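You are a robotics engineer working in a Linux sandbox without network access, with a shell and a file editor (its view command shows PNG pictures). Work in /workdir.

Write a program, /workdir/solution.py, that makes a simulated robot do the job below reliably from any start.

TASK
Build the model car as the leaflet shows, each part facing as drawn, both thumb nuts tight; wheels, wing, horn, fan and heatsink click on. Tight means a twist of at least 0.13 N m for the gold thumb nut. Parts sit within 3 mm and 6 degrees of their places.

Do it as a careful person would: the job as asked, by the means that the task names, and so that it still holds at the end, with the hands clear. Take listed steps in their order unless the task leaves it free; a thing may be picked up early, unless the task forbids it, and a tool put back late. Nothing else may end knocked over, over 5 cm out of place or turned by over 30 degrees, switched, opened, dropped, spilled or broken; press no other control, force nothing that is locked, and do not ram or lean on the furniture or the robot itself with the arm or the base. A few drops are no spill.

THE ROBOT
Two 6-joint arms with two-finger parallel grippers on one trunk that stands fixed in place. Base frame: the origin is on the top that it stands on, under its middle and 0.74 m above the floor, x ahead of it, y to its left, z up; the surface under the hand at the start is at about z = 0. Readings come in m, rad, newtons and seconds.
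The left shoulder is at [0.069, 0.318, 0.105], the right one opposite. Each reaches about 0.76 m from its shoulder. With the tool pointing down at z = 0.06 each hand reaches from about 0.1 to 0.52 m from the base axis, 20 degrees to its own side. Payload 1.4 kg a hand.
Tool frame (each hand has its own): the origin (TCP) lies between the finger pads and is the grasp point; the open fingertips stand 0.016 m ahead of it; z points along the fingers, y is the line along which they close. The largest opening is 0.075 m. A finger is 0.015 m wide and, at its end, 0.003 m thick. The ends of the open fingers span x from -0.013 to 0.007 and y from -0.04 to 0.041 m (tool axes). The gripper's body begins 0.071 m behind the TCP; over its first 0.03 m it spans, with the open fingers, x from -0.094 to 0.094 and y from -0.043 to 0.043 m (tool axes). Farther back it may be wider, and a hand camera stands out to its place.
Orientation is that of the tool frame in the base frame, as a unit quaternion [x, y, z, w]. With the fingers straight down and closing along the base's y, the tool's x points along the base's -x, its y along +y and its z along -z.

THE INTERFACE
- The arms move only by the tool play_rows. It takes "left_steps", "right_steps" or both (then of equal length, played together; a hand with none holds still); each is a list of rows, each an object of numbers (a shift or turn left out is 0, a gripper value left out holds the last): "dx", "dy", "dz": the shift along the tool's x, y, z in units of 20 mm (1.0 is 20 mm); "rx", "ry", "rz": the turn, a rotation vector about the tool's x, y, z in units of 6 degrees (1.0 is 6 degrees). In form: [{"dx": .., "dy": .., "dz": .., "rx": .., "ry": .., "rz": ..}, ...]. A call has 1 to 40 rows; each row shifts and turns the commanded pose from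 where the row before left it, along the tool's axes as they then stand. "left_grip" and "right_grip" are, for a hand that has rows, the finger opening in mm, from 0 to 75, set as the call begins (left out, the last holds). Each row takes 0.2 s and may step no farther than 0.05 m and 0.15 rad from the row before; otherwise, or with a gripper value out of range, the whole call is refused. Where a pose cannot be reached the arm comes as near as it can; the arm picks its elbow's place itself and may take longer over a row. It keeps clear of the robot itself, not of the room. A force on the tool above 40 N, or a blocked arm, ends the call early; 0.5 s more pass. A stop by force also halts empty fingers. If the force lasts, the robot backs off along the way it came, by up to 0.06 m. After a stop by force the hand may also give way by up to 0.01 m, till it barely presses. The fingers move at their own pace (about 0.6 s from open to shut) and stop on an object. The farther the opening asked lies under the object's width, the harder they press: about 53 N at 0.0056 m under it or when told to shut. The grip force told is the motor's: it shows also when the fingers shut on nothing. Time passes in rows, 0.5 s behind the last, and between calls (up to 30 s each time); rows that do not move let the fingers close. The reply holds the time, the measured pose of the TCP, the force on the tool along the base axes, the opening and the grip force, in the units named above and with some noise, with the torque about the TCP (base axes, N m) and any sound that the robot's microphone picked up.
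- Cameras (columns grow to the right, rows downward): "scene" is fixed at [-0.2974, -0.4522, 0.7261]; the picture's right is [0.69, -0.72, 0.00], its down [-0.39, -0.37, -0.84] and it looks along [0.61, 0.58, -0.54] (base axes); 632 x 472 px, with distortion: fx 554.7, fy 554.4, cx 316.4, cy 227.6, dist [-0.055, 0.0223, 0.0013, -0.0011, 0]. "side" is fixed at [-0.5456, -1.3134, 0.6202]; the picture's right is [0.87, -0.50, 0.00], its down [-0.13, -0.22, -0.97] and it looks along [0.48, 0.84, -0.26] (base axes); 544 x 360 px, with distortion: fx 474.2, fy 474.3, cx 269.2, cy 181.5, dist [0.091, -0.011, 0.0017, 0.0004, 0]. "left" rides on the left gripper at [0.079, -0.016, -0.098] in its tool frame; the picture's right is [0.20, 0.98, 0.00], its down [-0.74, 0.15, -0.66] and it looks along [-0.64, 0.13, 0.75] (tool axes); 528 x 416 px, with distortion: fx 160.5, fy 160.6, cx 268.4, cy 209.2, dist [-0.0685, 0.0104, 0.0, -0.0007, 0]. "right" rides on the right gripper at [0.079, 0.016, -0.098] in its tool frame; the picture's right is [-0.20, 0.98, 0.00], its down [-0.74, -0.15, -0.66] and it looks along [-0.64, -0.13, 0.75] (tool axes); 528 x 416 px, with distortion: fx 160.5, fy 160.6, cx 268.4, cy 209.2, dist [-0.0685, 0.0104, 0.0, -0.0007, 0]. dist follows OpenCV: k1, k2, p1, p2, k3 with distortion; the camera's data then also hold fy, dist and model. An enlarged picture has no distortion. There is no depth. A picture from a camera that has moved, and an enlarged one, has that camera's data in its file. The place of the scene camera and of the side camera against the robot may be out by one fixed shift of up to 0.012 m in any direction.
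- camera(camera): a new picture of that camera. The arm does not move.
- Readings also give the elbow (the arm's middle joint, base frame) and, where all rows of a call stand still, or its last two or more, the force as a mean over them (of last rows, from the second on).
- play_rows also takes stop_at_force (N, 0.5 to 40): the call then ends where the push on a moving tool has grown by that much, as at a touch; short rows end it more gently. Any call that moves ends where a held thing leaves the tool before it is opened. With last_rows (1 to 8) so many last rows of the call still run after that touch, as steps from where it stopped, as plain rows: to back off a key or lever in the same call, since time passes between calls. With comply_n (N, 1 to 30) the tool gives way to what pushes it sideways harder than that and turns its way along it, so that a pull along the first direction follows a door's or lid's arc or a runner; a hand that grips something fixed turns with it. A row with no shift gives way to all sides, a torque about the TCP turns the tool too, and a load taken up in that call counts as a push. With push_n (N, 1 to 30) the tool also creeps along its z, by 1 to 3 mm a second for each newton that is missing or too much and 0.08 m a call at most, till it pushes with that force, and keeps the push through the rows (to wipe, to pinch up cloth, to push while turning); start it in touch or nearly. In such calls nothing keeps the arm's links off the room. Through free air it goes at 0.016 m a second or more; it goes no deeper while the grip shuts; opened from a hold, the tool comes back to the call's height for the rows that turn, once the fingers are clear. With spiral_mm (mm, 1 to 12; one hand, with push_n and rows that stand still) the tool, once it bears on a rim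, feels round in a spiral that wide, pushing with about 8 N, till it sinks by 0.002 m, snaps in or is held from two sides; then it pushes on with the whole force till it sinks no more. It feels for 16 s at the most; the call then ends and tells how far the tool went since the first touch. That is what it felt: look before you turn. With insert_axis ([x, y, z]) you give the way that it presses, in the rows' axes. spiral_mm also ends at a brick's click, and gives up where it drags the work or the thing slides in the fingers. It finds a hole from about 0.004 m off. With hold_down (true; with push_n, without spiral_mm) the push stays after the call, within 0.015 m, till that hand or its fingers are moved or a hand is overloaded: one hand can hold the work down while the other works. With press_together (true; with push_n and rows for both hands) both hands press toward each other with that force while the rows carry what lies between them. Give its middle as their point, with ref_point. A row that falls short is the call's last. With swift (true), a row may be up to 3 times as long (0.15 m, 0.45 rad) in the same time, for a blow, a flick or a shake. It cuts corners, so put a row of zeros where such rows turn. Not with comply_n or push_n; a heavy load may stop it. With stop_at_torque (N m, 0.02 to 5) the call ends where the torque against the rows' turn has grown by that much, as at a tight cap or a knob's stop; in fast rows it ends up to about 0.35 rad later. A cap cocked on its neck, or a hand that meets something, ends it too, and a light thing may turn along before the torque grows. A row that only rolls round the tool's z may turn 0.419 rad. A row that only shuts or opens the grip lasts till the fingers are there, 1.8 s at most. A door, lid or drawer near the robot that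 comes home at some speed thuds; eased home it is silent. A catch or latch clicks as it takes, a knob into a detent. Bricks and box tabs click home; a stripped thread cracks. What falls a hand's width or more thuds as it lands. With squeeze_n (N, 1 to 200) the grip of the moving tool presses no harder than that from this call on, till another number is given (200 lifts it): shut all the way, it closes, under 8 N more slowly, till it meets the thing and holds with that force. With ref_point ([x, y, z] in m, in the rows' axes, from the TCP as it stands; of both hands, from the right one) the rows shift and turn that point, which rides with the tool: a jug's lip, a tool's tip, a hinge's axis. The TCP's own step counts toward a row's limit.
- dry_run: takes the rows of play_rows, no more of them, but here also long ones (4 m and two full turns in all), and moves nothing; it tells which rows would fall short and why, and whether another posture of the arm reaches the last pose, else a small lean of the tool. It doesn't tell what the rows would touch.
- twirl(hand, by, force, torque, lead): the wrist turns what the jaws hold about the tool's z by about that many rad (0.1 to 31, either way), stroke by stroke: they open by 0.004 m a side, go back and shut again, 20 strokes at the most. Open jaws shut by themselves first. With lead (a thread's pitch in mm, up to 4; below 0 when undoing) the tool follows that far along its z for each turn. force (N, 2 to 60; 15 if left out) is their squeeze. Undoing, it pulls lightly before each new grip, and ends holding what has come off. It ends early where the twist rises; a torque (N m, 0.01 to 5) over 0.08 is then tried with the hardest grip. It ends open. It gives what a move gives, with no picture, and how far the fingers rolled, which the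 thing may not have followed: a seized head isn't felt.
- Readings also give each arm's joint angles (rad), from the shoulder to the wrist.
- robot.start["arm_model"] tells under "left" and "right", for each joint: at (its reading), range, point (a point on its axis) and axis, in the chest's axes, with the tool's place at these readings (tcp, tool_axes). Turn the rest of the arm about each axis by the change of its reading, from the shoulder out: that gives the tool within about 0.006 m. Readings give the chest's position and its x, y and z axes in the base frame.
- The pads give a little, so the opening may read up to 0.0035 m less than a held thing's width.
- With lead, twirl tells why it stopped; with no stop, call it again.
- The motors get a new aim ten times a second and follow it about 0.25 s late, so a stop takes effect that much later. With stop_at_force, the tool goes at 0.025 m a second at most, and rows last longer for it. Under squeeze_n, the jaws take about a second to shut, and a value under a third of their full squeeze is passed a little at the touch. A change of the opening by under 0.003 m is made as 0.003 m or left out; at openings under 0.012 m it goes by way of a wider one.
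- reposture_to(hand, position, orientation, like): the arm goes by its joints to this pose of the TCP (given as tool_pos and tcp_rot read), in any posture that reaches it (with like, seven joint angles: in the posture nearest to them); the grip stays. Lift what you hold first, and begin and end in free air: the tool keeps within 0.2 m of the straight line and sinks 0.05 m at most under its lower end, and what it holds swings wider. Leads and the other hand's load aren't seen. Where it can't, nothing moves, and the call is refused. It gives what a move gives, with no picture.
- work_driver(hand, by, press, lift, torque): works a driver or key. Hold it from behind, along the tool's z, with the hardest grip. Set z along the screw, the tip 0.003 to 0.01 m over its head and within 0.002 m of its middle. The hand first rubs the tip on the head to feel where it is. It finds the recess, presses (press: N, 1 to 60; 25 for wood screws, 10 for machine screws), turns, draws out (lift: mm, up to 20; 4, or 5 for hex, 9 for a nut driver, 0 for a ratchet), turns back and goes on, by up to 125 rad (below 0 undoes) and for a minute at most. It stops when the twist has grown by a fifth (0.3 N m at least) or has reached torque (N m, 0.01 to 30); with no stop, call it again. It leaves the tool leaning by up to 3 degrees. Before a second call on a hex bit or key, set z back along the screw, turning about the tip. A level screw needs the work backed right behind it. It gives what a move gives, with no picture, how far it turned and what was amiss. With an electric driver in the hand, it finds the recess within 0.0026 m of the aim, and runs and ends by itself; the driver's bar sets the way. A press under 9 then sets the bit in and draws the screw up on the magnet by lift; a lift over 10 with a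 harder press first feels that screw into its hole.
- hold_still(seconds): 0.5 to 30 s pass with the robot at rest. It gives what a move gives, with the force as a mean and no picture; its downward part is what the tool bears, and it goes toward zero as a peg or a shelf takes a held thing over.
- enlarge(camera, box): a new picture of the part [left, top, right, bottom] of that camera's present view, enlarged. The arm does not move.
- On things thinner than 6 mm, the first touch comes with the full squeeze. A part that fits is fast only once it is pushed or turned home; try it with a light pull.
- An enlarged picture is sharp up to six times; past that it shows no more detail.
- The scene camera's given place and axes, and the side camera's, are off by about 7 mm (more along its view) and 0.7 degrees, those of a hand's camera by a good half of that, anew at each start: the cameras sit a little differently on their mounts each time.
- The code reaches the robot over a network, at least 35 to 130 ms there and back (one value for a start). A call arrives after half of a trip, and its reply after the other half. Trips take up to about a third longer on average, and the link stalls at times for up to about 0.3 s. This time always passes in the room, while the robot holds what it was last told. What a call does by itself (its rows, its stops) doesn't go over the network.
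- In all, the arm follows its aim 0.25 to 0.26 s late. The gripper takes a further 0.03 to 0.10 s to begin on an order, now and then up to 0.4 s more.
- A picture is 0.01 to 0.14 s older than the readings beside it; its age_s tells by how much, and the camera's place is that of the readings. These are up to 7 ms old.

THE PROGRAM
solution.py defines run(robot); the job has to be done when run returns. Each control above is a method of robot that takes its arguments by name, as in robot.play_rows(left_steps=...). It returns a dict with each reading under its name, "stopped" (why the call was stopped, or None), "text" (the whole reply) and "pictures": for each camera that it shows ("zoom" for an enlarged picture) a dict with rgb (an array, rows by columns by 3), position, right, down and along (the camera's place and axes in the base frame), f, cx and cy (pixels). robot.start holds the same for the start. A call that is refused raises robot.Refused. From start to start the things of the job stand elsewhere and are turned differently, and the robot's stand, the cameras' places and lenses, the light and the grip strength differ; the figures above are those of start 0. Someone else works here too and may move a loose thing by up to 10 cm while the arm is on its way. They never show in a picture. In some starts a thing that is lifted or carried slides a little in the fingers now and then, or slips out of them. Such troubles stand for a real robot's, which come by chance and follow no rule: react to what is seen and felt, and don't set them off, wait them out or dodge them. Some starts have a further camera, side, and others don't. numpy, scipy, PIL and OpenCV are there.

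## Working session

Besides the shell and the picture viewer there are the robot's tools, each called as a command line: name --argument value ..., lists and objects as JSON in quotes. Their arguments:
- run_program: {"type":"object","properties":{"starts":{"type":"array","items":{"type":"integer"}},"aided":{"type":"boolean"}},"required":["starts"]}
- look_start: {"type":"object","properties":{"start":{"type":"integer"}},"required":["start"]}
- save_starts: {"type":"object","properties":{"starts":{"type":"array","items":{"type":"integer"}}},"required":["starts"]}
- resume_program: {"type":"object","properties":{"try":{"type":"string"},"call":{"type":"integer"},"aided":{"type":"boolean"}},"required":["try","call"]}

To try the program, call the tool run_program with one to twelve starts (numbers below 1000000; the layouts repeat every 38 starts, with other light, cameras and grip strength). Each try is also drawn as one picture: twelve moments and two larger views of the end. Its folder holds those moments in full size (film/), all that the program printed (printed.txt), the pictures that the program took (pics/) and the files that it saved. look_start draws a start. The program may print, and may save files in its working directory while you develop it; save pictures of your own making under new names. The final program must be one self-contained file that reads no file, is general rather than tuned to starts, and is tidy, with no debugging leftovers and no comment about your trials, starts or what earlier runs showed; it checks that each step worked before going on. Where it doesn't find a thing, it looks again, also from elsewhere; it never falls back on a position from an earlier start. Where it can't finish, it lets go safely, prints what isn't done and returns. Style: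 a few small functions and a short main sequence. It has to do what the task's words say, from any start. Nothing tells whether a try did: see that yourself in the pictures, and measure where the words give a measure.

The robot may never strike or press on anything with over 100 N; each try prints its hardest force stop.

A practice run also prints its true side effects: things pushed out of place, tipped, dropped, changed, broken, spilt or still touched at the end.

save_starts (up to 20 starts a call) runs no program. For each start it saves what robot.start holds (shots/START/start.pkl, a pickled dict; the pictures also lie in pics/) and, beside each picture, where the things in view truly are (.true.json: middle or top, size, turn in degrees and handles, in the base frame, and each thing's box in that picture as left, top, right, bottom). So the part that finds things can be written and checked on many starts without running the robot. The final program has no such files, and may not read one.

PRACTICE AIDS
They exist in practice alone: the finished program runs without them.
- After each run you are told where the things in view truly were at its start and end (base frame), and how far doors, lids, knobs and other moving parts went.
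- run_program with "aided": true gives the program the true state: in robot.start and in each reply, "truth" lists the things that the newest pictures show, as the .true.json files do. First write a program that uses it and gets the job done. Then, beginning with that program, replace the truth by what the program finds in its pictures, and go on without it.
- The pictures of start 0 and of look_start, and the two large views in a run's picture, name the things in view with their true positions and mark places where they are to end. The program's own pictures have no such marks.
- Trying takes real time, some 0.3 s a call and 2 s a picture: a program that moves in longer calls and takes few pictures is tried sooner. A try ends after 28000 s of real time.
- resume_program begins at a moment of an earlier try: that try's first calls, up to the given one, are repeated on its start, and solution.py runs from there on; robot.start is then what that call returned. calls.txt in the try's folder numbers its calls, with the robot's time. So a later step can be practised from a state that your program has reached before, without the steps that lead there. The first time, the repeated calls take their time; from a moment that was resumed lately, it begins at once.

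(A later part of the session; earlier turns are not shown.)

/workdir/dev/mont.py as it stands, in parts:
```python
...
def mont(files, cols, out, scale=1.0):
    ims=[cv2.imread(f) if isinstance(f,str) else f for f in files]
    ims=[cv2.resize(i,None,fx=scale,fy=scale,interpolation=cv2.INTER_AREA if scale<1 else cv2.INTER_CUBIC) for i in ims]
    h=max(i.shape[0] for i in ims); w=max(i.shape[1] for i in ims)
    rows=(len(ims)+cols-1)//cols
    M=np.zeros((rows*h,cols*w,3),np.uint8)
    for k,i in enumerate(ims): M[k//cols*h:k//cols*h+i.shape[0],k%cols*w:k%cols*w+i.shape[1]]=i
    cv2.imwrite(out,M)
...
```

View /workdir/pics/m.png

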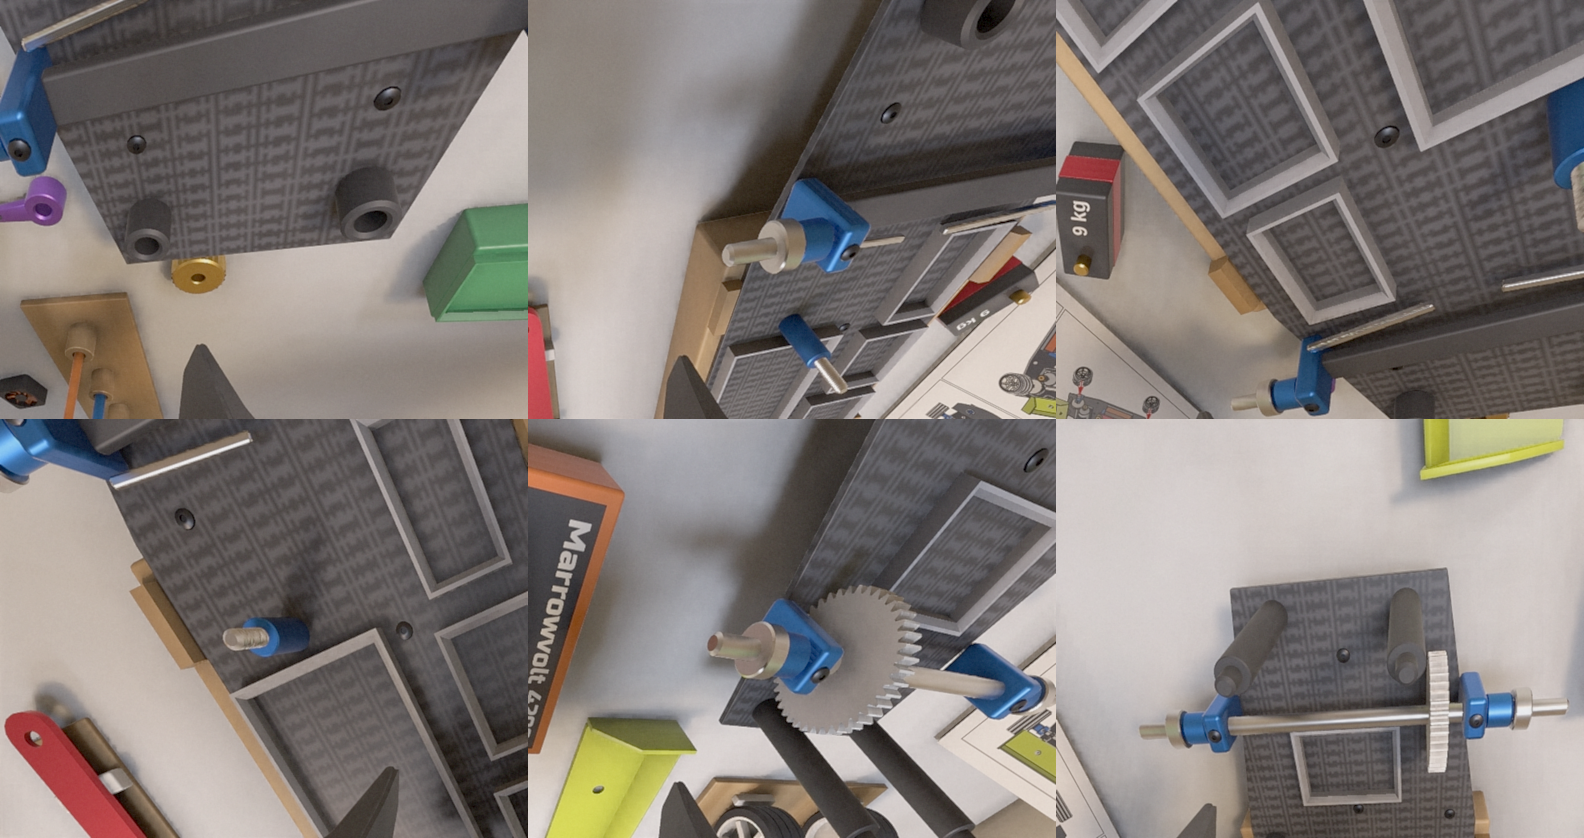

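```bash
cd /workdir; ls dev dev/src runs; wc -l dev/src/*
```

```text
dev:
__pycache__
build.py
cal.py
calib.pkl
calib_data.py
calib_test.py
car.py
chassis.pkl
fit_chassis.py
layouts.json
lib0.py
metric.py
mont.py
ortho.py
sag.py
sfm.py
shapefit.py
show.py
src

dev/src:
10_geometry.py
20_kinematics.py
30_models.py
40_vision.py

runs:
003_start0
004_start0
005_start0
005_start11
005_start25
005_start4
006_start0
006_start25
007_start0
008_start0
009_start0
009_start11
009_start4
  155 dev/src/10_geometry.py
   32 dev/src/20_kinematics.py
    4 dev/src/30_models.py
  128 dev/src/40_vision.py
  319 total
```

```bash
cd /workdir; cat dev/src/*.py; cat dev/build.py
```

```text
import itertools

import cv2
import numpy as np
from scipy.spatial.transform import Rotation

cv2.setNumThreads(1)
inv, norm, rad = np.linalg.inv, np.linalg.norm, np.radians


class Trouble(Exception):
    """A step did not work out."""


# ---------------------------------------------------------------- geometry

def shift(x=0.0, y=0.0, z=0.0):
    pose = np.tile(np.eye(4), np.broadcast(x, y, z).shape + (1, 1))
    pose[..., 0, 3], pose[..., 1, 3], pose[..., 2, 3] = x, y, z
    return pose


def turn(axis, angle):
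    i, j = (("xyz".index(axis) + k) % 3 for k in (1, 2))
    pose = np.tile(np.eye(4), np.shape(angle) + (1, 1))
    pose[..., i, i] = pose[..., j, j] = np.cos(angle)
    pose[..., j, i], pose[..., i, j] = np.sin(angle), -np.sin(angle)
    return pose


def motion(step):
    """The pose of a shift and a rotation vector."""
    step = np.asarray(step, float)
    pose = shift(step[..., 0], step[..., 1], step[..., 2])
    pose[..., :3, :3] = Rotation.from_rotvec(step[..., 3:]).as_matrix()
    return pose


def step_of(pose):
    return np.concatenate([pose[..., :3, 3], Rotation.from_matrix(pose[..., :3, :3]).as_rotvec()], -1)


def gap(a, b):
    """Distance (mm) and angle (degrees) between two poses."""
    step = step_of(inv(a) @ b)
    return norm(step[..., :3], axis=-1), np.degrees(norm(step[..., 3:], axis=-1))


def carry(pose, points):
    return np.asarray(points) @ pose[..., :3, :3].swapaxes(-1, -2) + pose[..., None, :3, 3]


def unit(v):
    return v / (norm(v, axis=-1, keepdims=True) + 1e-9)


def spread(*sigmas):
    """Covariance of a pose from three shifts (mm) and three turns (degrees)."""
    return np.diag(np.r_[sigmas[:3], rad(sigmas[3:])] ** 2)


def adjoint(pose):
    """Takes a small motion from a frame's own axes to those in which its pose is given."""
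    rot, out = pose[:3, :3], np.zeros((6, 6))
    out[:3, :3] = out[3:, 3:] = rot
    out[:3, 3:] = np.cross(pose[:3, 3], rot.T).T
    return out


# ---------------------------------------------------------------- shapes

class Solid:
    """A convex body between two parallel polygons; a round one shows no edges along its side."""

    def __init__(self, foot, top, paint, round_=False):
        self.corners, self.paint, self.round = np.r_[foot, top], paint, round_
        n, i = len(foot), np.arange(len(foot))
        j, middle = (i + 1) % n, self.corners.mean(0)
        cap = np.cross(foot[1] - foot[0], foot[2] - foot[1])
        normals = unit(np.r_[np.cross(foot[j] - foot, top - foot), [cap, cap]])
        anchors = np.r_[foot, foot[:1], top[:1]]
        self.normals = normals * np.sign(((anchors - middle) * normals).sum(1))[:, None]
        self.levels = (self.normals * anchors).sum(1)
        self.ends = self.corners[np.c_[np.r_[i, i + n, i], np.r_[j, j + n, i + n]]]
        self.sides = np.c_[np.r_[i, i, i], np.r_[0 * i + n, 0 * i + n + 1, (i - 1) % n]]
        self.smooth = np.repeat([False, False, round_], n)

    def at(self, pose):
        return Solid(*np.split(carry(pose, self.corners), 2), self.paint, self.round)


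def prism(outline, z0, z1, paint, top=None, round_=False):
    rings = [np.c_[ring, np.full(len(ring), z)] for ring, z in ((outline, z0), (outline if top is None else top, z1))]
    return [Solid(*rings, paint, round_)]


def oblong(x, y, length, width):
    return np.array([(-1, -1), (1, -1), (1, 1), (-1, 1)]) * (length / 2, width / 2) + (x, y)


def box(x, y, length, width, z0, z1, paint):
    return prism(oblong(x, y, length, width), z0, z1, paint)


def rod(x, y, radius, z0, z1, paint, top_radius=None):
    angles = np.linspace(0, 2 * np.pi, 32 if radius > 9.5 else 16, endpoint=False)
    ring = np.c_[np.cos(angles), np.sin(angles)] * 2 / (1 + np.cos(angles[1] / 2))
    return prism(ring * radius + (x, y), z0, z1, paint, ring * (top_radius or radius) + (x, y), True)


def hole(x, y, radius, z, paint="any"):
    return rod(x, y, radius, z - 0.1, z + 0.1, paint)


def rim(x, y, length, width, z0, z1, wall, lip, paint):
    """Four walls round a seat of that size, which widens upward."""
    seat, mouth, outer = (oblong(x, y, length + 2 * w, width + 2 * w) for w in (0, wall - lip, wall))
    return [solid for k in range(4) for solid in prism(np.r_[outer[[k - 1, k]], seat[[k, k - 1]]], z0, z1, paint,
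                                                       np.r_[outer[[k - 1, k]], mouth[[k, k - 1]]])]


def moved(pose, solids):
    return [solid.at(pose) for solid in solids]


def across(y, z, solids):
    """Lays upright solids along x."""
    return moved(shift(0, y, z) @ turn("y", np.pi / 2), solids)


def mirrored(solids):
    return solids + moved(np.diag([-1, 1, 1, 1]), solids)


def cast(scene, eye, rays):
    """First hit of each ray in a scene of (solids, pose): how far along it, the paint and the normal."""
    reach, paints = np.full(len(rays), np.inf), np.full(len(rays), "any", "U8")
    normals, lengths = np.zeros((len(rays), 3)), norm(rays, axis=1)
    for solids, pose in scene:
        start, ways = (eye - pose[:3, 3]) @ pose[:3, :3], rays @ pose[:3, :3]
        for solid in solids:
            middle = solid.corners.mean(0)
            room = norm(middle - start) ** 2 - (ways @ (middle - start) / lengths) ** 2
            near = np.flatnonzero(room < ((solid.corners - middle) ** 2).sum(1).max())
            if len(near):
                slope = ways[near] @ solid.normals.T
                cuts = (solid.levels - solid.normals @ start) / np.where(slope == 0, 1e-12, slope)
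                entries = np.where(slope < 0, cuts, -np.inf)
                entry = entries.max(1)
                hit = (entry > 0) & (entry < np.minimum(np.where(slope < 0, np.inf, cuts).min(1), reach[near]))
                reach[near[hit]], paints[near[hit]] = entry[hit], solid.paint
                normals[near[hit]] = solid.normals[entries[hit].argmax(1)] @ pose[:3, :3].T
    return reach, paints, normals


# ---------------------------------------------------------------- the arm's links

SHOULDER, UPPER, FORE, CRANK, WRIST = 20.0, 264.0, 252.24, 0.2402, 74.0
TOOL = shift(44.0, 0, 166.3)
LOWEST = np.array([-2.0, -1.536, 0.035, -1.536, -1.536, -2.059])
HIGHEST = np.array([2.0, 2.059, 3.054, 1.536, 1.536, 2.059])


def links(q):
    """Frames of the upper arm, the forearm, the wrist and the tool, from the arm's foot."""
    q = np.moveaxis(np.asarray(q), -1, 0)
    upper = turn("z", q[0]) @ shift(SHOULDER) @ turn("y", q[1])
    fore = upper @ shift(z=UPPER) @ turn("y", q[2] - CRANK)
    wrist = fore @ shift(z=FORE) @ turn("y", q[3] + CRANK) @ shift(z=WRIST)
    return upper, fore, wrist, wrist @ turn("x", q[4]) @ turn("z", q[5]) @ TOOL


def solve(tool):
    """Joint angles for tool poses given from the arm's foot; NaN where they are too far away."""
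    centre = (tool @ inv(TOOL))[..., :3, 3]
    swing = np.arctan2(centre[..., 1], centre[..., 0])
    rot = turn("z", -swing) @ tool
    pitch = np.arctan2(rot[..., 0, 2], rot[..., 2, 2]) % (2 * np.pi)
    out = norm(centre[..., :2], axis=-1) - SHOULDER - WRIST * np.sin(pitch)
    up = centre[..., 2] - WRIST * np.cos(pitch)
    cosine = (out ** 2 + up ** 2 - UPPER ** 2 - FORE ** 2) / (2 * UPPER * FORE)
    bend = np.arccos(np.where(np.abs(cosine) < 1, cosine, np.nan))
    lean = np.arctan2(out, up) - np.arctan2(FORE * np.sin(bend), UPPER + FORE * np.cos(bend))
    return np.stack([swing, lean, bend + CRANK, pitch - lean - bend - CRANK, -np.arcsin(np.clip(rot[..., 1, 2], -1, 1)),
                     np.arctan2(rot[..., 1, 0], rot[..., 1, 1])], -1)


PAINTS = dict(any=(np.nan,) * 3, skip=(np.nan,) * 3, table=(170, 170, 170), deck=(62, 62, 66), black=(45, 45, 48),
              rim=(135, 137, 145), blue=(25, 90, 165), steel=(np.nan,) * 3, wood=(160, 120, 70), white=(185, 182, 172),
              red=(165, 35, 42), yellow=(205, 165, 40), green=(50, 130, 70), orange=(205, 100, 48), gold=(165, 125, 45),
              purple=(110, 45, 150), lime=(160, 185, 45), foam=(70, 70, 76))
# ---------------------------------------------------------------- pictures

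class Picture:
    """One picture with its lens and the camera's pose in the world."""

    def __init__(self, data, pose):
        self.pose, self.lens = pose, np.array(data.get("dist", np.zeros(5)), float)
        self.focal = np.array([data["f"], data.get("fy", data["f"])])
        self.centre = np.array([data["cx"], data["cy"]]) - 0.5
        self.rgb, self.size = data["rgb"], np.array(data["rgb"].shape[1::-1])

    def pixels(self, points):
        local = (points - self.pose[:3, 3]) @ self.pose[:3, :3]
        flat = local[..., :2] / np.maximum(local[..., 2:], 1)
        if self.lens.any():
            (k1, k2, p1, p2, _), r2 = self.lens, (flat ** 2).sum(-1, keepdims=True)
            flat = flat * (1 + k1 * r2 + k2 * r2 ** 2 + 2 * (flat @ [p2, p1])[..., None]) + r2 * [p2, p1]
        return np.clip(flat * self.focal + self.centre, -1e4, 1e4)

    def rays(self, pixels):
        matrix = np.r_[np.c_[np.diag(self.focal), self.centre], [[0, 0, 1]]]
        flat = cv2.undistortPointsIter(np.reshape(pixels, (-1, 1, 2)).astype(float), matrix, self.lens, None, None,
                                       (cv2.TERM_CRITERIA_COUNT, 20, 0))[:, 0]
        return np.c_[flat, np.ones(len(flat))] @ self.pose[:3, :3].T

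    def inside(self, pixels, border=2):
        return ((pixels > border) & (pixels < self.size - 1 - border)).all(-1)

    def tones(self, blur=0.6):
        return np.log(cv2.GaussianBlur(self.rgb.astype(np.float32), (0, 0), blur) + 15)


def sample(image, pixels):
    pixels = pixels.astype(np.float32)
    return cv2.remap(image, pixels[..., 0], pixels[..., 1], cv2.INTER_LINEAR, borderMode=cv2.BORDER_REPLICATE)


def edge_points(solids, eye, spacing):
    """Points and tangents, in the solids' frame, along the edges that face the eye."""
    ends = []
    for solid in solids:
        facing = (solid.normals @ eye > solid.levels)[solid.sides]
        ends.append(solid.ends[np.where(solid.smooth, facing[:, 0] != facing[:, 1], facing.any(1))])
    ends = np.concatenate(ends)
    spans = ends[:, 1] - ends[:, 0]
    marks = np.r_[0, np.cumsum(norm(spans, axis=1) / norm(ends.mean(1) - eye, axis=1))]
    places = np.arange(spacing / 2, marks[-1], spacing)
    k = np.searchsorted(marks, places) - 1
    return ends[k, 0] + spans[k] * ((places - marks[k]) / np.diff(marks)[k])[:, None], unit(spans[k])


class Outline:
    """The edges that a thing at some pose should show in a picture, and the change of colour across each."""

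    def __init__(self, picture, solids, pose, others=(), spacing=4.0):
        eye = picture.pose[:3, 3]
        local, tangents = edge_points(solids, carry(inv(pose), [eye])[0], spacing / picture.focal[0])
        keep = picture.inside(picture.pixels(carry(pose, local)), 4)
        local, tangents = local[keep], tangents[keep] @ pose[:3, :3].T
        rays = carry(pose, local) - eye
        aside = unit(np.cross(rays, tangents)) * norm(rays, axis=1)[:, None] / picture.focal[0]
        scene = [(solids, pose), *others]
        reach, paints, normals = (np.split(part, 3) for part in cast(scene, eye, np.r_[rays, rays + aside, rays - aside]))
        change = contrast(paints[1], paints[2])
        alike = ((normals[1] * normals[2]).sum(1) > 0.8) & (paints[1] == paints[2])
        keep = (reach[0] > 1 - 0.4 / norm(rays, axis=1)) & ~alike
        keep &= (np.minimum(reach[1], reach[2]) > 1 - 12 / norm(rays, axis=1)) & (paints[1] != "skip") & (paints[2] != "skip")
        self.picture, self.local, self.change = picture, local[keep], change[keep]
        points = carry(pose, self.local)
        self.pixels = picture.pixels(points)
        along = unit(picture.pixels(points + 0.1 * tangents[keep]) - self.pixels)[:, ::-1] * (1, -1)
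        self.normals = along * np.sign(((picture.pixels(points + aside[keep]) - self.pixels) * along).sum(1))[:, None]

    def offsets(self, pose):
        """How far each edge lies from its first place, across itself, with the thing at that pose."""
        return ((self.picture.pixels(carry(pose, self.local)) - self.pixels) * self.normals).sum(-1)

    def evidence(self, pitch, half):
        """How much the picture looks like each edge, at steps of so many pixels across it."""
        places = np.arange(-half - 1, half + 2) * pitch
        lines = self.pixels[:, None] + self.normals[:, None] * places[:, None]
        tones, side = self.picture.tones(0.6 * pitch), self.normals[:, None, ::-1] * (pitch, -pitch)
        tones = sum(sample(tones, lines + k * side) for k in (-1, 0, 1)) / 3
        slope, known = tones[:, 2:] - tones[:, :-2], norm(self.change, axis=1) > 0
        strength = np.where(known[:, None], np.maximum(np.einsum("nsc,nc->ns", slope, self.change), 0), 0.6 * norm(slope, axis=2))
        return places[1:-1], strength * self.picture.inside(lines[:, 1:-1], 1)


def contrast(paints, other_paints):
    """The direction in which the colour changes between paints; zero where it can't be told."""
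    names, index = np.unique(np.r_[paints, other_paints], return_inverse=True)
    first, second = np.split(np.log(np.array([PAINTS[name] for name in names], float).reshape(-1, 3) + 15)[index], 2)
    light = (first - second).mean(1, keepdims=True)
    change = np.nan_to_num(first - second - np.clip(light, -0.5, 0.5))
    return unit(change) * (norm(change, axis=1, keepdims=True) > 0.2)


def peaks(places, strength):
    """Places and weights of the clear maxima along each line."""
    before, here, after = strength[:, :-2], strength[:, 1:-1], strength[:, 2:]
    top = (here > before) & (here >= after)
    nudge = np.where(top, (after - before) / (2 * (2 * here - before - after) + 1e-9), 0)
    return places[1:-1] + nudge * (places[1] - places[0]), top * here ** 2 / (here ** 2 + 0.15 ** 2)


def fit(picture, solids, pose, prior, others=(), pitches=(2, 1), spacing=4.0):
    """Moves a thing till its edges match the picture. Gives its pose, what the picture tells about each
    small motion in its own frame, and the share of edges that were found."""
    guess, trust, told, share = pose, inv(prior), np.zeros((6, 6)), 0.0
    probes = np.diag([0.1] * 3 + [0.001] * 3)
    for pitch in pitches:
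        outline = Outline(picture, solids, pose, others, spacing * max(1, pitch / 2))
        if len(outline.local) < 12:
            return guess, np.zeros((6, 6)), 0.0
        places, weights = peaks(*outline.evidence(pitch, 9))
        slopes = (outline.offsets(pose @ motion(probes)) / probes.diagonal()[:, None]).T
        noise = max(1, len(slopes) / 25) * (0.5 * pitch) ** 2
        for width in pitch * np.array([4, 3, 3, 2, 2, 1.5, 1.5, 1, 1, 0.8, 0.8]):
            misses = places - outline.offsets(pose)[:, None]
            votes = weights * np.exp(-0.5 * (misses / width) ** 2)
            votes /= votes.sum(1, keepdims=True) + 0.15
            told = slopes.T @ (slopes * votes.sum(1, keepdims=True)) / noise
            pull = slopes.T @ (votes * misses).sum(1) / noise - trust @ step_of(inv(guess) @ pose)
            pose = pose @ motion(np.linalg.solve(told + trust, pull))
        share = (weights * (np.abs(misses) < 1.2 * pitch)).max(1).mean()
    return pose, told, share


import glob
open('/workdir/dev/car.py','w').write(''.join(open(f).read() for f in sorted(glob.glob('/workdir/dev/src/*.py'))).rstrip()+'\n')
```

```bash
cd /workdir; cat dev/cal.py dev/shapefit.py dev/fit_chassis.py dev/lib0.py
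```

```text
from shapefit import *
import lib0
from sfm import camT
CAL={0:([18.18,1.73,-5.5,.39,-.72,-.07],[.55,.26,4.56,.25],[.64,-.05,-.69,.03,.02,.01]),4:([-19.22,2.49,1.97,.28,-.45,.26],[.21,.38,-4.53,.59],[-4.92,-.27,3.57,-.01,1,-1.43]),
     11:([11.16,-1.33,-4.03,-.19,-.84,.66],[.54,.33,2.79,.46],[-.79,-.58,1.13,-.26,.08,-1.21]),25:([-12.79,3.52,1.8,.33,.41,.21],[-.32,.11,-2.82,.97],[-7.33,-.93,.54,.19,1.26,-.73])}
U=np.array([1,1,1,57.3,57.3,57.3])
def mm(T): T=T.copy(); T[:3,3]*=1000; return T
def load(run,sel=lambda s:True):
    st=int(run.split('start')[1]); b,o,c=CAL[st]; out=[]
    for s in pickle.load(open(f'/workdir/runs/{run}/shots.pkl','rb'))['shots']:
        if s['cam'] not in ('left','right') or not sel(s): continue
        h=s['cam']; q=lib0.joints(s['reading'],h)
        if h=='left':
            M=inv(shift(60,300,104.9)@links(q)[3])@mm(camT(s))
            T=shift(-330,70,104.9)@motion(b/U)@links(q+rad([0,*o,0]))[3]@M@motion(c/U)
        else: T=shift(-390,-230,0)@mm(camT(s))
        p=Picture(s,T); p.tag=s['tag']; p.q=q; p.raw=s; out.append(p)
    return out
def plane(pics,O,u,v,ur,vr,s,mode='med'):
    import ortho
    a,b=np.meshgrid(np.arange(*ur,1/s),np.arange(*vr,1/s)); P=np.array(O)+a[...,None]*np.array(u)+b[...,None]*np.array(v); st=[]
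    for p in pics:
        uv=p.pixels(P); im=sample(p.rgb,uv).astype(np.float16); im[~p.inside(uv)]=np.nan; st.append(im)
    st=np.sort(np.array(st),axis=0); n=(~np.isnan(st)).sum(0)
    im=np.nan_to_num(np.take_along_axis(st,(n//2)[None].clip(0,len(st)-1),0)[0]).astype(np.uint8)
    return ortho.grid(im,ur[0],vr[0],s,5 if s>6 else 10)
"""joint fit of shape parameters and camera poses"""
import sys; sys.path.insert(0,'/workdir/dev')
from car import *
import car, pickle
from mont import mont
TABLE=(box(0,0,3000,3000,-10,-.01,'table'),np.eye(4))
def draw(pic,solids,pose,others=(),scale=1,gam=.7,crop=None):
    im=cv2.resize((255*(pic.rgb[...,::-1]/255.)**gam).astype(np.uint8),None,fx=scale,fy=scale,interpolation=cv2.INTER_CUBIC)
    o=Outline(pic,solids,pose,others,4/scale)
    for p,c in zip((o.pixels+.5)*scale-.5,o.change):
        cv2.circle(im,tuple(np.round(p).astype(int)),0,(0,255,0) if c.any() else (255,0,255),-1)
    if crop:
        c=((o.pixels.min(0)+o.pixels.max(0))/2*scale).astype(int); im=cv2.getRectSubPix(im,crop,(float(c[0]),float(c[1])))
    return im
def locate(solids,local):
    E=np.concatenate([s.ends for s in solids]); d=E[:,1]-E[:,0]
    k=np.zeros(len(local),int); f=np.zeros(len(local))
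    for a in range(0,len(local),300):
        v=local[a:a+300,None]-E[:,0]; t=np.clip((v*d).sum(-1)/((d*d).sum(-1)+1e-12),0,1); e=norm(v-t[...,None]*d,axis=-1)
        k[a:a+300]=e.argmin(1); f[a:a+300]=t[np.arange(len(v)),e.argmin(1)]
    return k,f
def shapefit(build,P,pics,poses,fixed=(),sig=1.,camsig=(1,.2),others=lambda i:[TABLE],pitches=(2,1,1),share_pose=None):
    """poses[i]: thing's pose in picture i's world. Per-picture freedom camsig (mm,deg about the camera); share_pose[i]: group with common free x,y,yaw(,z)"""
    P=dict(P); keys=[k for k in P if k not in fixed]; n=len(keys); P0=dict(P); poses=[p.copy() for p in poses]; m=len(pics)
    ng=0 if share_pose is None else max(share_pose)+1; N=n+6*m+6*ng; acc=np.zeros(N)
    prior=np.r_[np.full(n,sig),np.tile([camsig[0]]*3+[rad(camsig[1])]*3,m),np.tile([10,10,3,.005,.005,.1],ng)]
    for pitch in pitches:
        S=build(**P); E=np.concatenate([s.ends for s in S]); dE=[]
        for k in keys: dE.append((np.concatenate([s.ends for s in build(**{**P,k:P[k]+1e-3})])-E)/1e-3)
        dE=np.array(dE).reshape(n,-1,2,3); data=[]
        for i,(pic,T) in enumerate(zip(pics,poses)):
            o=Outline(pic,S,T,others(i),3)
            if len(o.local)<10: continue
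            pl,w=peaks(*o.evidence(pitch,9)); k,f=locate(S,o.local)
            G=np.stack([o.offsets(T@shift(*e))*100 for e in np.eye(3)*.01],1)
            J=np.einsum('pnc,nc->np',dE[:,k,0]*(1-f[:,None])+dE[:,k,1]*f[:,None],G)
            pr=np.diag([.1]*3+[.001]*3); C=pic.pose
            J=np.c_[J,(o.offsets(C@motion(pr)@inv(C)@T)/pr.diagonal()[:,None]).T]; idx=np.r_[:n,n+6*i:n+6*i+6]
            if ng: J=np.c_[J,(o.offsets(T@motion(pr))/pr.diagonal()[:,None]).T]; g=n+6*m+6*share_pose[i]; idx=np.r_[idx,g:g+6]
            data.append((J,idx,pl,w))
        x=np.zeros(N)
        for width in pitch*np.array([4,3,3,2,2,1.5,1.5,1,1,.8,.8]):
            H=np.diag(prior**-2.); g=-(acc+x)*prior**-2.; sh=[]
            for J,idx,pl,w in data:
                ms=pl-(J@x[idx])[:,None]; v=w*np.exp(-.5*(ms/width)**2); v/=v.sum(1,keepdims=True)+.15
                H[np.ix_(idx,idx)]+=J.T@(J*v.sum(1,keepdims=True))/(4*pitch**2); g[idx]+=J.T@(v*ms).sum(1)/(4*pitch**2); sh.append((w*(np.abs(ms)<1.2)).max(1).mean())
            x+=np.linalg.solve(H,g)
        acc+=x
        for k,d in zip(keys,x): P[k]+=d
        for i,pic in enumerate(pics):
            poses[i]=pic.pose@motion(x[n+6*i:n+6*i+6])@inv(pic.pose)@poses[i]
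            if ng: g=n+6*m+6*share_pose[i]; poses[i]=poses[i]@motion(x[g:g+6])
    sd=np.sqrt(np.diag(inv(H)))
    print(' '.join(f'{k}={P[k]:.2f}'+(f'~{s:.1f}' if s>.15 else '') for k,s in zip(keys,sd)),'| share',np.round(np.mean(sh),2))
    return {k:round(float(v),2) for k,v in P.items()},poses
from shapefit import *
import ortho
def chassis(D,hw,ew,ew2,yf,yr,sf,sr,th,rh,wall,lip,bx,by,bl,bw,ex,ey,el,ew3,rx,ry,rl,rw,sx,sy,sl,sw,mx,my,ml,mw,tx,ty1,ty2,tr,tz,tr2,tz2,ax,ay,kr,kz,kh,px,py,pz,ph,
            fy,fz,by2,bz,ux,uw,ul,uz,hr,hx,cr,cx,xr,xe,gx,gw,gr,wx,wy,wr,wz,nr,nz,Sx,Sy,Sz,bmw,bmz,bm0,sr2):
    s=prism(np.array([(-ew2,yr),(ew2,yr),(hw,sr),(hw,sf),(ew,yf),(-ew,yf),(-hw,sf),(-hw,sr)]),D-th,D,'deck')
    for b in ((bx,by,bw,bl),(ex,ey,ew3,el),(rx,ry,rw,rl),(sx,sy,sw,sl),(mx,my,mw,ml)): s+=rim(*b,D,D+rh,wall,lip,'rim')
    for y in (ty1,ty2): s+=rod(tx,y,tr,D,tz,'blue')+rod(tx,y,tr2,tz,tz2,'steel')
    s+=rod(ax,ay,kr,D,kz,'black')+hole(ax,ay,kh,kz)+mirrored(rod(px,py,sr2,D,pz,'black')+hole(px,py,ph,pz))
    for y,z in ((fy,fz),(by2,bz)):
        s+=mirrored(box(ux,y,uw,ul,D,uz,'blue')+across(y,z,rod(0,0,hr,ux,hx,'blue')+rod(0,0,cr,hx,cx,'steel')+rod(0,0,xr,cx,xe,'steel')))
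    s+=across(by2,bz,rod(0,0,gr,gx-gw/2,gx+gw/2,'white')+rod(0,0,3,-50,50,'steel'))+box(0,fy,100,bmw,bm0,bmz,'black')
    s+=mirrored(rod(wx,wy,wr,D,wz,'black')+rod(wx,wy,nr,wz,nz,'black'))+box(0,0,Sx,Sy,0,D-th,'wood')
    for y in (-70,70): s+=mirrored(box(hw+4,y,7,26,D-th,D+2,'skip'))
    return s
P=dict(D=30,hw=59,ew=42,ew2=42,yf=186,yr=-201,sf=94,sr=-92,th=3,rh=5,wall=3,lip=1.2,bx=-26,by=-7,bl=96,bw=48,ex=35.5,ey=-44,el=42,ew3=36,rx=34.5,ry=14,rl=38,rw=28,sx=34,sy=70,sl=42,sw=22,
 mx=7,my=-132.5,ml=32,mw=42,tx=-26.5,ty1=54,ty2=-66.5,tr=5,tz=54,tr2=2.5,tz2=70,ax=47.5,ay=-84,kr=6,kz=44,kh=3,px=30,py=163,pz=42,ph=4,sr2=6.5,fy=116,fz=52,by2=-160,bz=52,ux=54,uw=10,ul=16,uz=60,hr=6,hx=70,cr=7,cx=75,xr=3,xe=92,
 gx=-38,gw=6,gr=22,wx=25,wy=-190,wr=5,wz=95,nr=3,nz=101,Sx=130,Sy=180,Sz=0,bmw=14,bmz=50,bm0=44)
FING=None
def handmask(C):
    return (moved(np.eye(4),prism(np.array([(-25,-5.5),(25,-5.5),(45,40),(-45,40)]),39,40,'skip')),C)
if __name__=='__main__':
    A,T,X=ortho.level('runs/005_start0'); A=A[1::2]; pics=[]
    for a,t in zip(A,T):
        t=t.copy(); t[:3,3]=(t[:3,3]*1000-[-22.5,-1,0])*1.02+[0,0,30]; pics.append(Picture(a,t))
    import os
    if os.path.exists('dev/chassis.pkl'): P={**P,**pickle.load(open('dev/chassis.pkl','rb'))[0]}
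    poses=[np.eye(4)]*len(pics)
    if len(sys.argv)>1:
        P,poses=shapefit(chassis,P,pics,poses,fixed=('Sz',),sig=3,camsig=(.3,.1),others=lambda i:[TABLE,handmask(pics[i].pose)],pitches=eval(sys.argv[1]))
        pickle.dump((P,poses),open('dev/chassis.pkl','wb'))
    mont([draw(pics[i],chassis(**P),poses[i],[TABLE],1.5) for i in (1,4)],2,'pics/m.png')
import numpy as np, pickle, time, os
from scipy.spatial.transform import Rotation as Rot
def rx(a): c,s=np.cos(a),np.sin(a); return np.array([[1,0,0],[0,c,-s],[0,s,c]])
def ry(a): c,s=np.cos(a),np.sin(a); return np.array([[c,0,s],[0,1,0],[-s,0,c]])
def rz(a): c,s=np.cos(a),np.sin(a); return np.array([[c,-s,0],[s,c,0],[0,0,1]])
def pose(R=np.eye(3),p=(0,0,0)):
    T=np.eye(4); T[:3,:3]=R; T[:3,3]=p; return T
inv=np.linalg.inv
rad=np.radians
BASE={'left':np.array([.06,.3,.1049]),'right':np.array([.06,-.3,.1049])}
SIGN={'left':np.array([-1,1,1,1,-1,-1]),'right':np.ones(6)}
L1,L2,OFF,L3,L4,L5=.264,.25224,.2402,.074,.1663,.044
LO=np.array([-2.58,-1.535,.035,-1.535,.035-np.pi/2,-2.059]); HI=np.array([2.58,2.059,3.054,1.535,3.106-np.pi/2,2.059])
def joints(r,h):
    q=np.array(r[h+'_joint angles'],float)[[0,1,3,4,5,6]]; q[4]-=np.pi/2
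    return q*SIGN[h]
def fk(h,q):
    a,b,c=q[1],q[1]+q[2]-OFF,q[1]+q[2]+q[3]
    w=np.array([.02+L1*np.sin(a)+L2*np.sin(b)+L3*np.sin(c),0,L1*np.cos(a)+L2*np.cos(b)+L3*np.cos(c)])
    R=rz(q[0])@ry(c)@rx(q[4])@rz(q[5])
    return pose(R,BASE[h]+rz(q[0])@w+R@[L5,0,L4])
def ik(h,T,margin=0.03):
    R=T[:3,:3]; w=T[:3,3]-R@[L5,0,L4]-BASE[h]
    q0=np.arctan2(w[1],w[0]); M=rz(-q0)@R
    q4=-np.arcsin(np.clip(M[1,2],-1,1)); c=np.arctan2(M[0,2],M[2,2])%(2*np.pi)
    q5=np.arctan2(M[1,0],M[1,1])
    u=np.hypot(w[0],w[1])-.02-L3*np.sin(c); v=w[2]-L3*np.cos(c)
    k=(u*u+v*v-L1*L1-L2*L2)/(2*L1*L2)
    if abs(k)>1: return None
    e=np.arccos(k); a=np.arctan2(u,v)-np.arctan2(L2*np.sin(e),L1+L2*np.cos(e))
    q=np.array([q0,a,e+OFF,c-a-e-OFF,q4,q5])
    return q if np.all(q>LO+margin)&np.all(q<HI-margin) else None
def down(p,yaw=0,tilt=0,side=0):
    return pose(rz(rad(yaw))@ry(np.pi-rad(tilt))@rx(rad(side)),p)
def read_pose(r,h): return pose(Rot.from_quat(r[h+'_tcp_rot']).as_matrix(),r[h+'_tool_pos'])
def row(A,B):
    D=inv(A)@B; t=D[:3,3]/.02; w=Rot.from_matrix(D[:3,:3]).as_rotvec()/rad(6)
    return dict(zip(('dx','dy','dz','rx','ry','rz'),map(float,[*t,*w])))
class Dev:
    def __init__(s,robot):
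        s.robot=robot; s.r=robot.start; s.shots=[]; s.f=open('log.txt','w')
        s.cmd={h:read_pose(s.r,h) for h in BASE}
    def log(s,*a): print(*a,file=s.f,flush=True)
    def T(s,h): return read_pose(s.r,h)
    def play(s,h,poses,**k):
        rows=[]
        for P in poses: rows.append(row(s.cmd[h],P)); s.cmd[h]=P
        for i in range(0,len(rows),40):
            s.r=s.robot.play_rows(**{h+'_steps':rows[i:i+40]},**k)
            odd=[l for l in s.r['text'].split('\n') if not l.startswith(('left_','right_','time_s','chest','left joints','right joints'))]
            if odd or s.r['stopped']: s.log('NOTE',s.r['stopped'],odd); s.cmd[h]=s.T(h)
        return s.r
    def goj(s,h,T,step=.03,**k):
        a=ik(h,s.cmd[h],-1); b=ik(h,T)
        if b is None: s.log('unreachable',T[:3,3]); return None
        Ps=[fk(h,a+(b-a)*t) for t in np.linspace(0,1,21)]
        d=max(max(np.linalg.norm(P[:3,3]-Q[:3,3])/step,Rot.from_matrix(P[:3,:3].T@Q[:3,:3]).magnitude()/.13) for P,Q in zip(Ps,Ps[1:]))*20
        n=int(d)+1
        return s.play(h,[fk(h,a+(b-a)*(i+1)/n) for i in range(n)],**k)
    def gol(s,h,T,step=.02,**k):
        A=s.cmd[h]; w=Rot.from_matrix(A[:3,:3].T@T[:3,:3]).as_rotvec(); d=T[:3,3]-A[:3,3]
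        n=int(max(np.linalg.norm(d)/step,np.linalg.norm(w)/.13))+1
        return s.play(h,[pose(A[:3,:3]@Rot.from_rotvec(w*(i+1)/n).as_matrix(),A[:3,3]+d*(i+1)/n) for i in range(n)],**k)
    def shot(s,cam,box=None,tag=''):
        r=s.robot.enlarge(camera=cam,box=[int(b) for b in box]) if box is not None else s.robot.camera(camera=cam)
        p=dict(list(r['pictures'].values())[0]); p.update(cam=cam,tag=tag,box=box,reading={k:v for k,v in s.r.items() if k!='pictures'},cmd={h:c.copy() for h,c in s.cmd.items()})
        s.shots.append(p); return p
    def save(s): pickle.dump(dict(shots=s.shots,start=s.robot.start),open('shots.pkl','wb'))
```

```bash
cd /workdir; cat dev/mont.py; python3 -c "
import sys; sys.path.insert(0,'dev')
from mont import mont
import cv2,glob
fs=sorted(glob.glob('runs/003_start0/pics/00[1-8]_zoom.png'))
print(fs)
mont([cv2.imread(f) for f in fs],3,'pics/m.png')
"; ls shots/0 shots/0/pics 2>/dev/null; ls start0/pics
```

```text
import sys, cv2, numpy as np
def mont(files, cols, out, scale=1.0):
    ims=[cv2.imread(f) if isinstance(f,str) else f for f in files]
    ims=[cv2.resize(i,None,fx=scale,fy=scale,interpolation=cv2.INTER_AREA if scale<1 else cv2.INTER_CUBIC) for i in ims]
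    h=max(i.shape[0] for i in ims); w=max(i.shape[1] for i in ims)
    rows=(len(ims)+cols-1)//cols
    M=np.zeros((rows*h,cols*w,3),np.uint8)
    for k,i in enumerate(ims): M[k//cols*h:k//cols*h+i.shape[0],k%cols*w:k%cols*w+i.shape[1]]=i
    cv2.imwrite(out,M)
if __name__=='__main__':
    mont(sys.argv[4:],int(sys.argv[2]),sys.argv[1],float(sys.argv[3]))
['runs/003_start0/pics/001_zoom.png', 'runs/003_start0/pics/002_zoom.png', 'runs/003_start0/pics/003_zoom.png', 'runs/003_start0/pics/004_zoom.png', 'runs/003_start0/pics/005_zoom.png', 'runs/003_start0/pics/006_zoom.png', 'runs/003_start0/pics/007_zoom.png', 'runs/003_start0/pics/008_zoom.png']
shots/0:
pics
start.pkl

shots/0/pics:
000_left.json
000_left.png
000_left.true.json
000_right.json
000_right.png
000_right.true.json
000_scene.json
000_scene.png
000_scene.true.json
000_side.json
000_side.png
000_side.true.json
000_left.json
000_left.png
000_right.json
000_right.png
000_scene.json
000_scene.png
000_side.json
000_side.png
```

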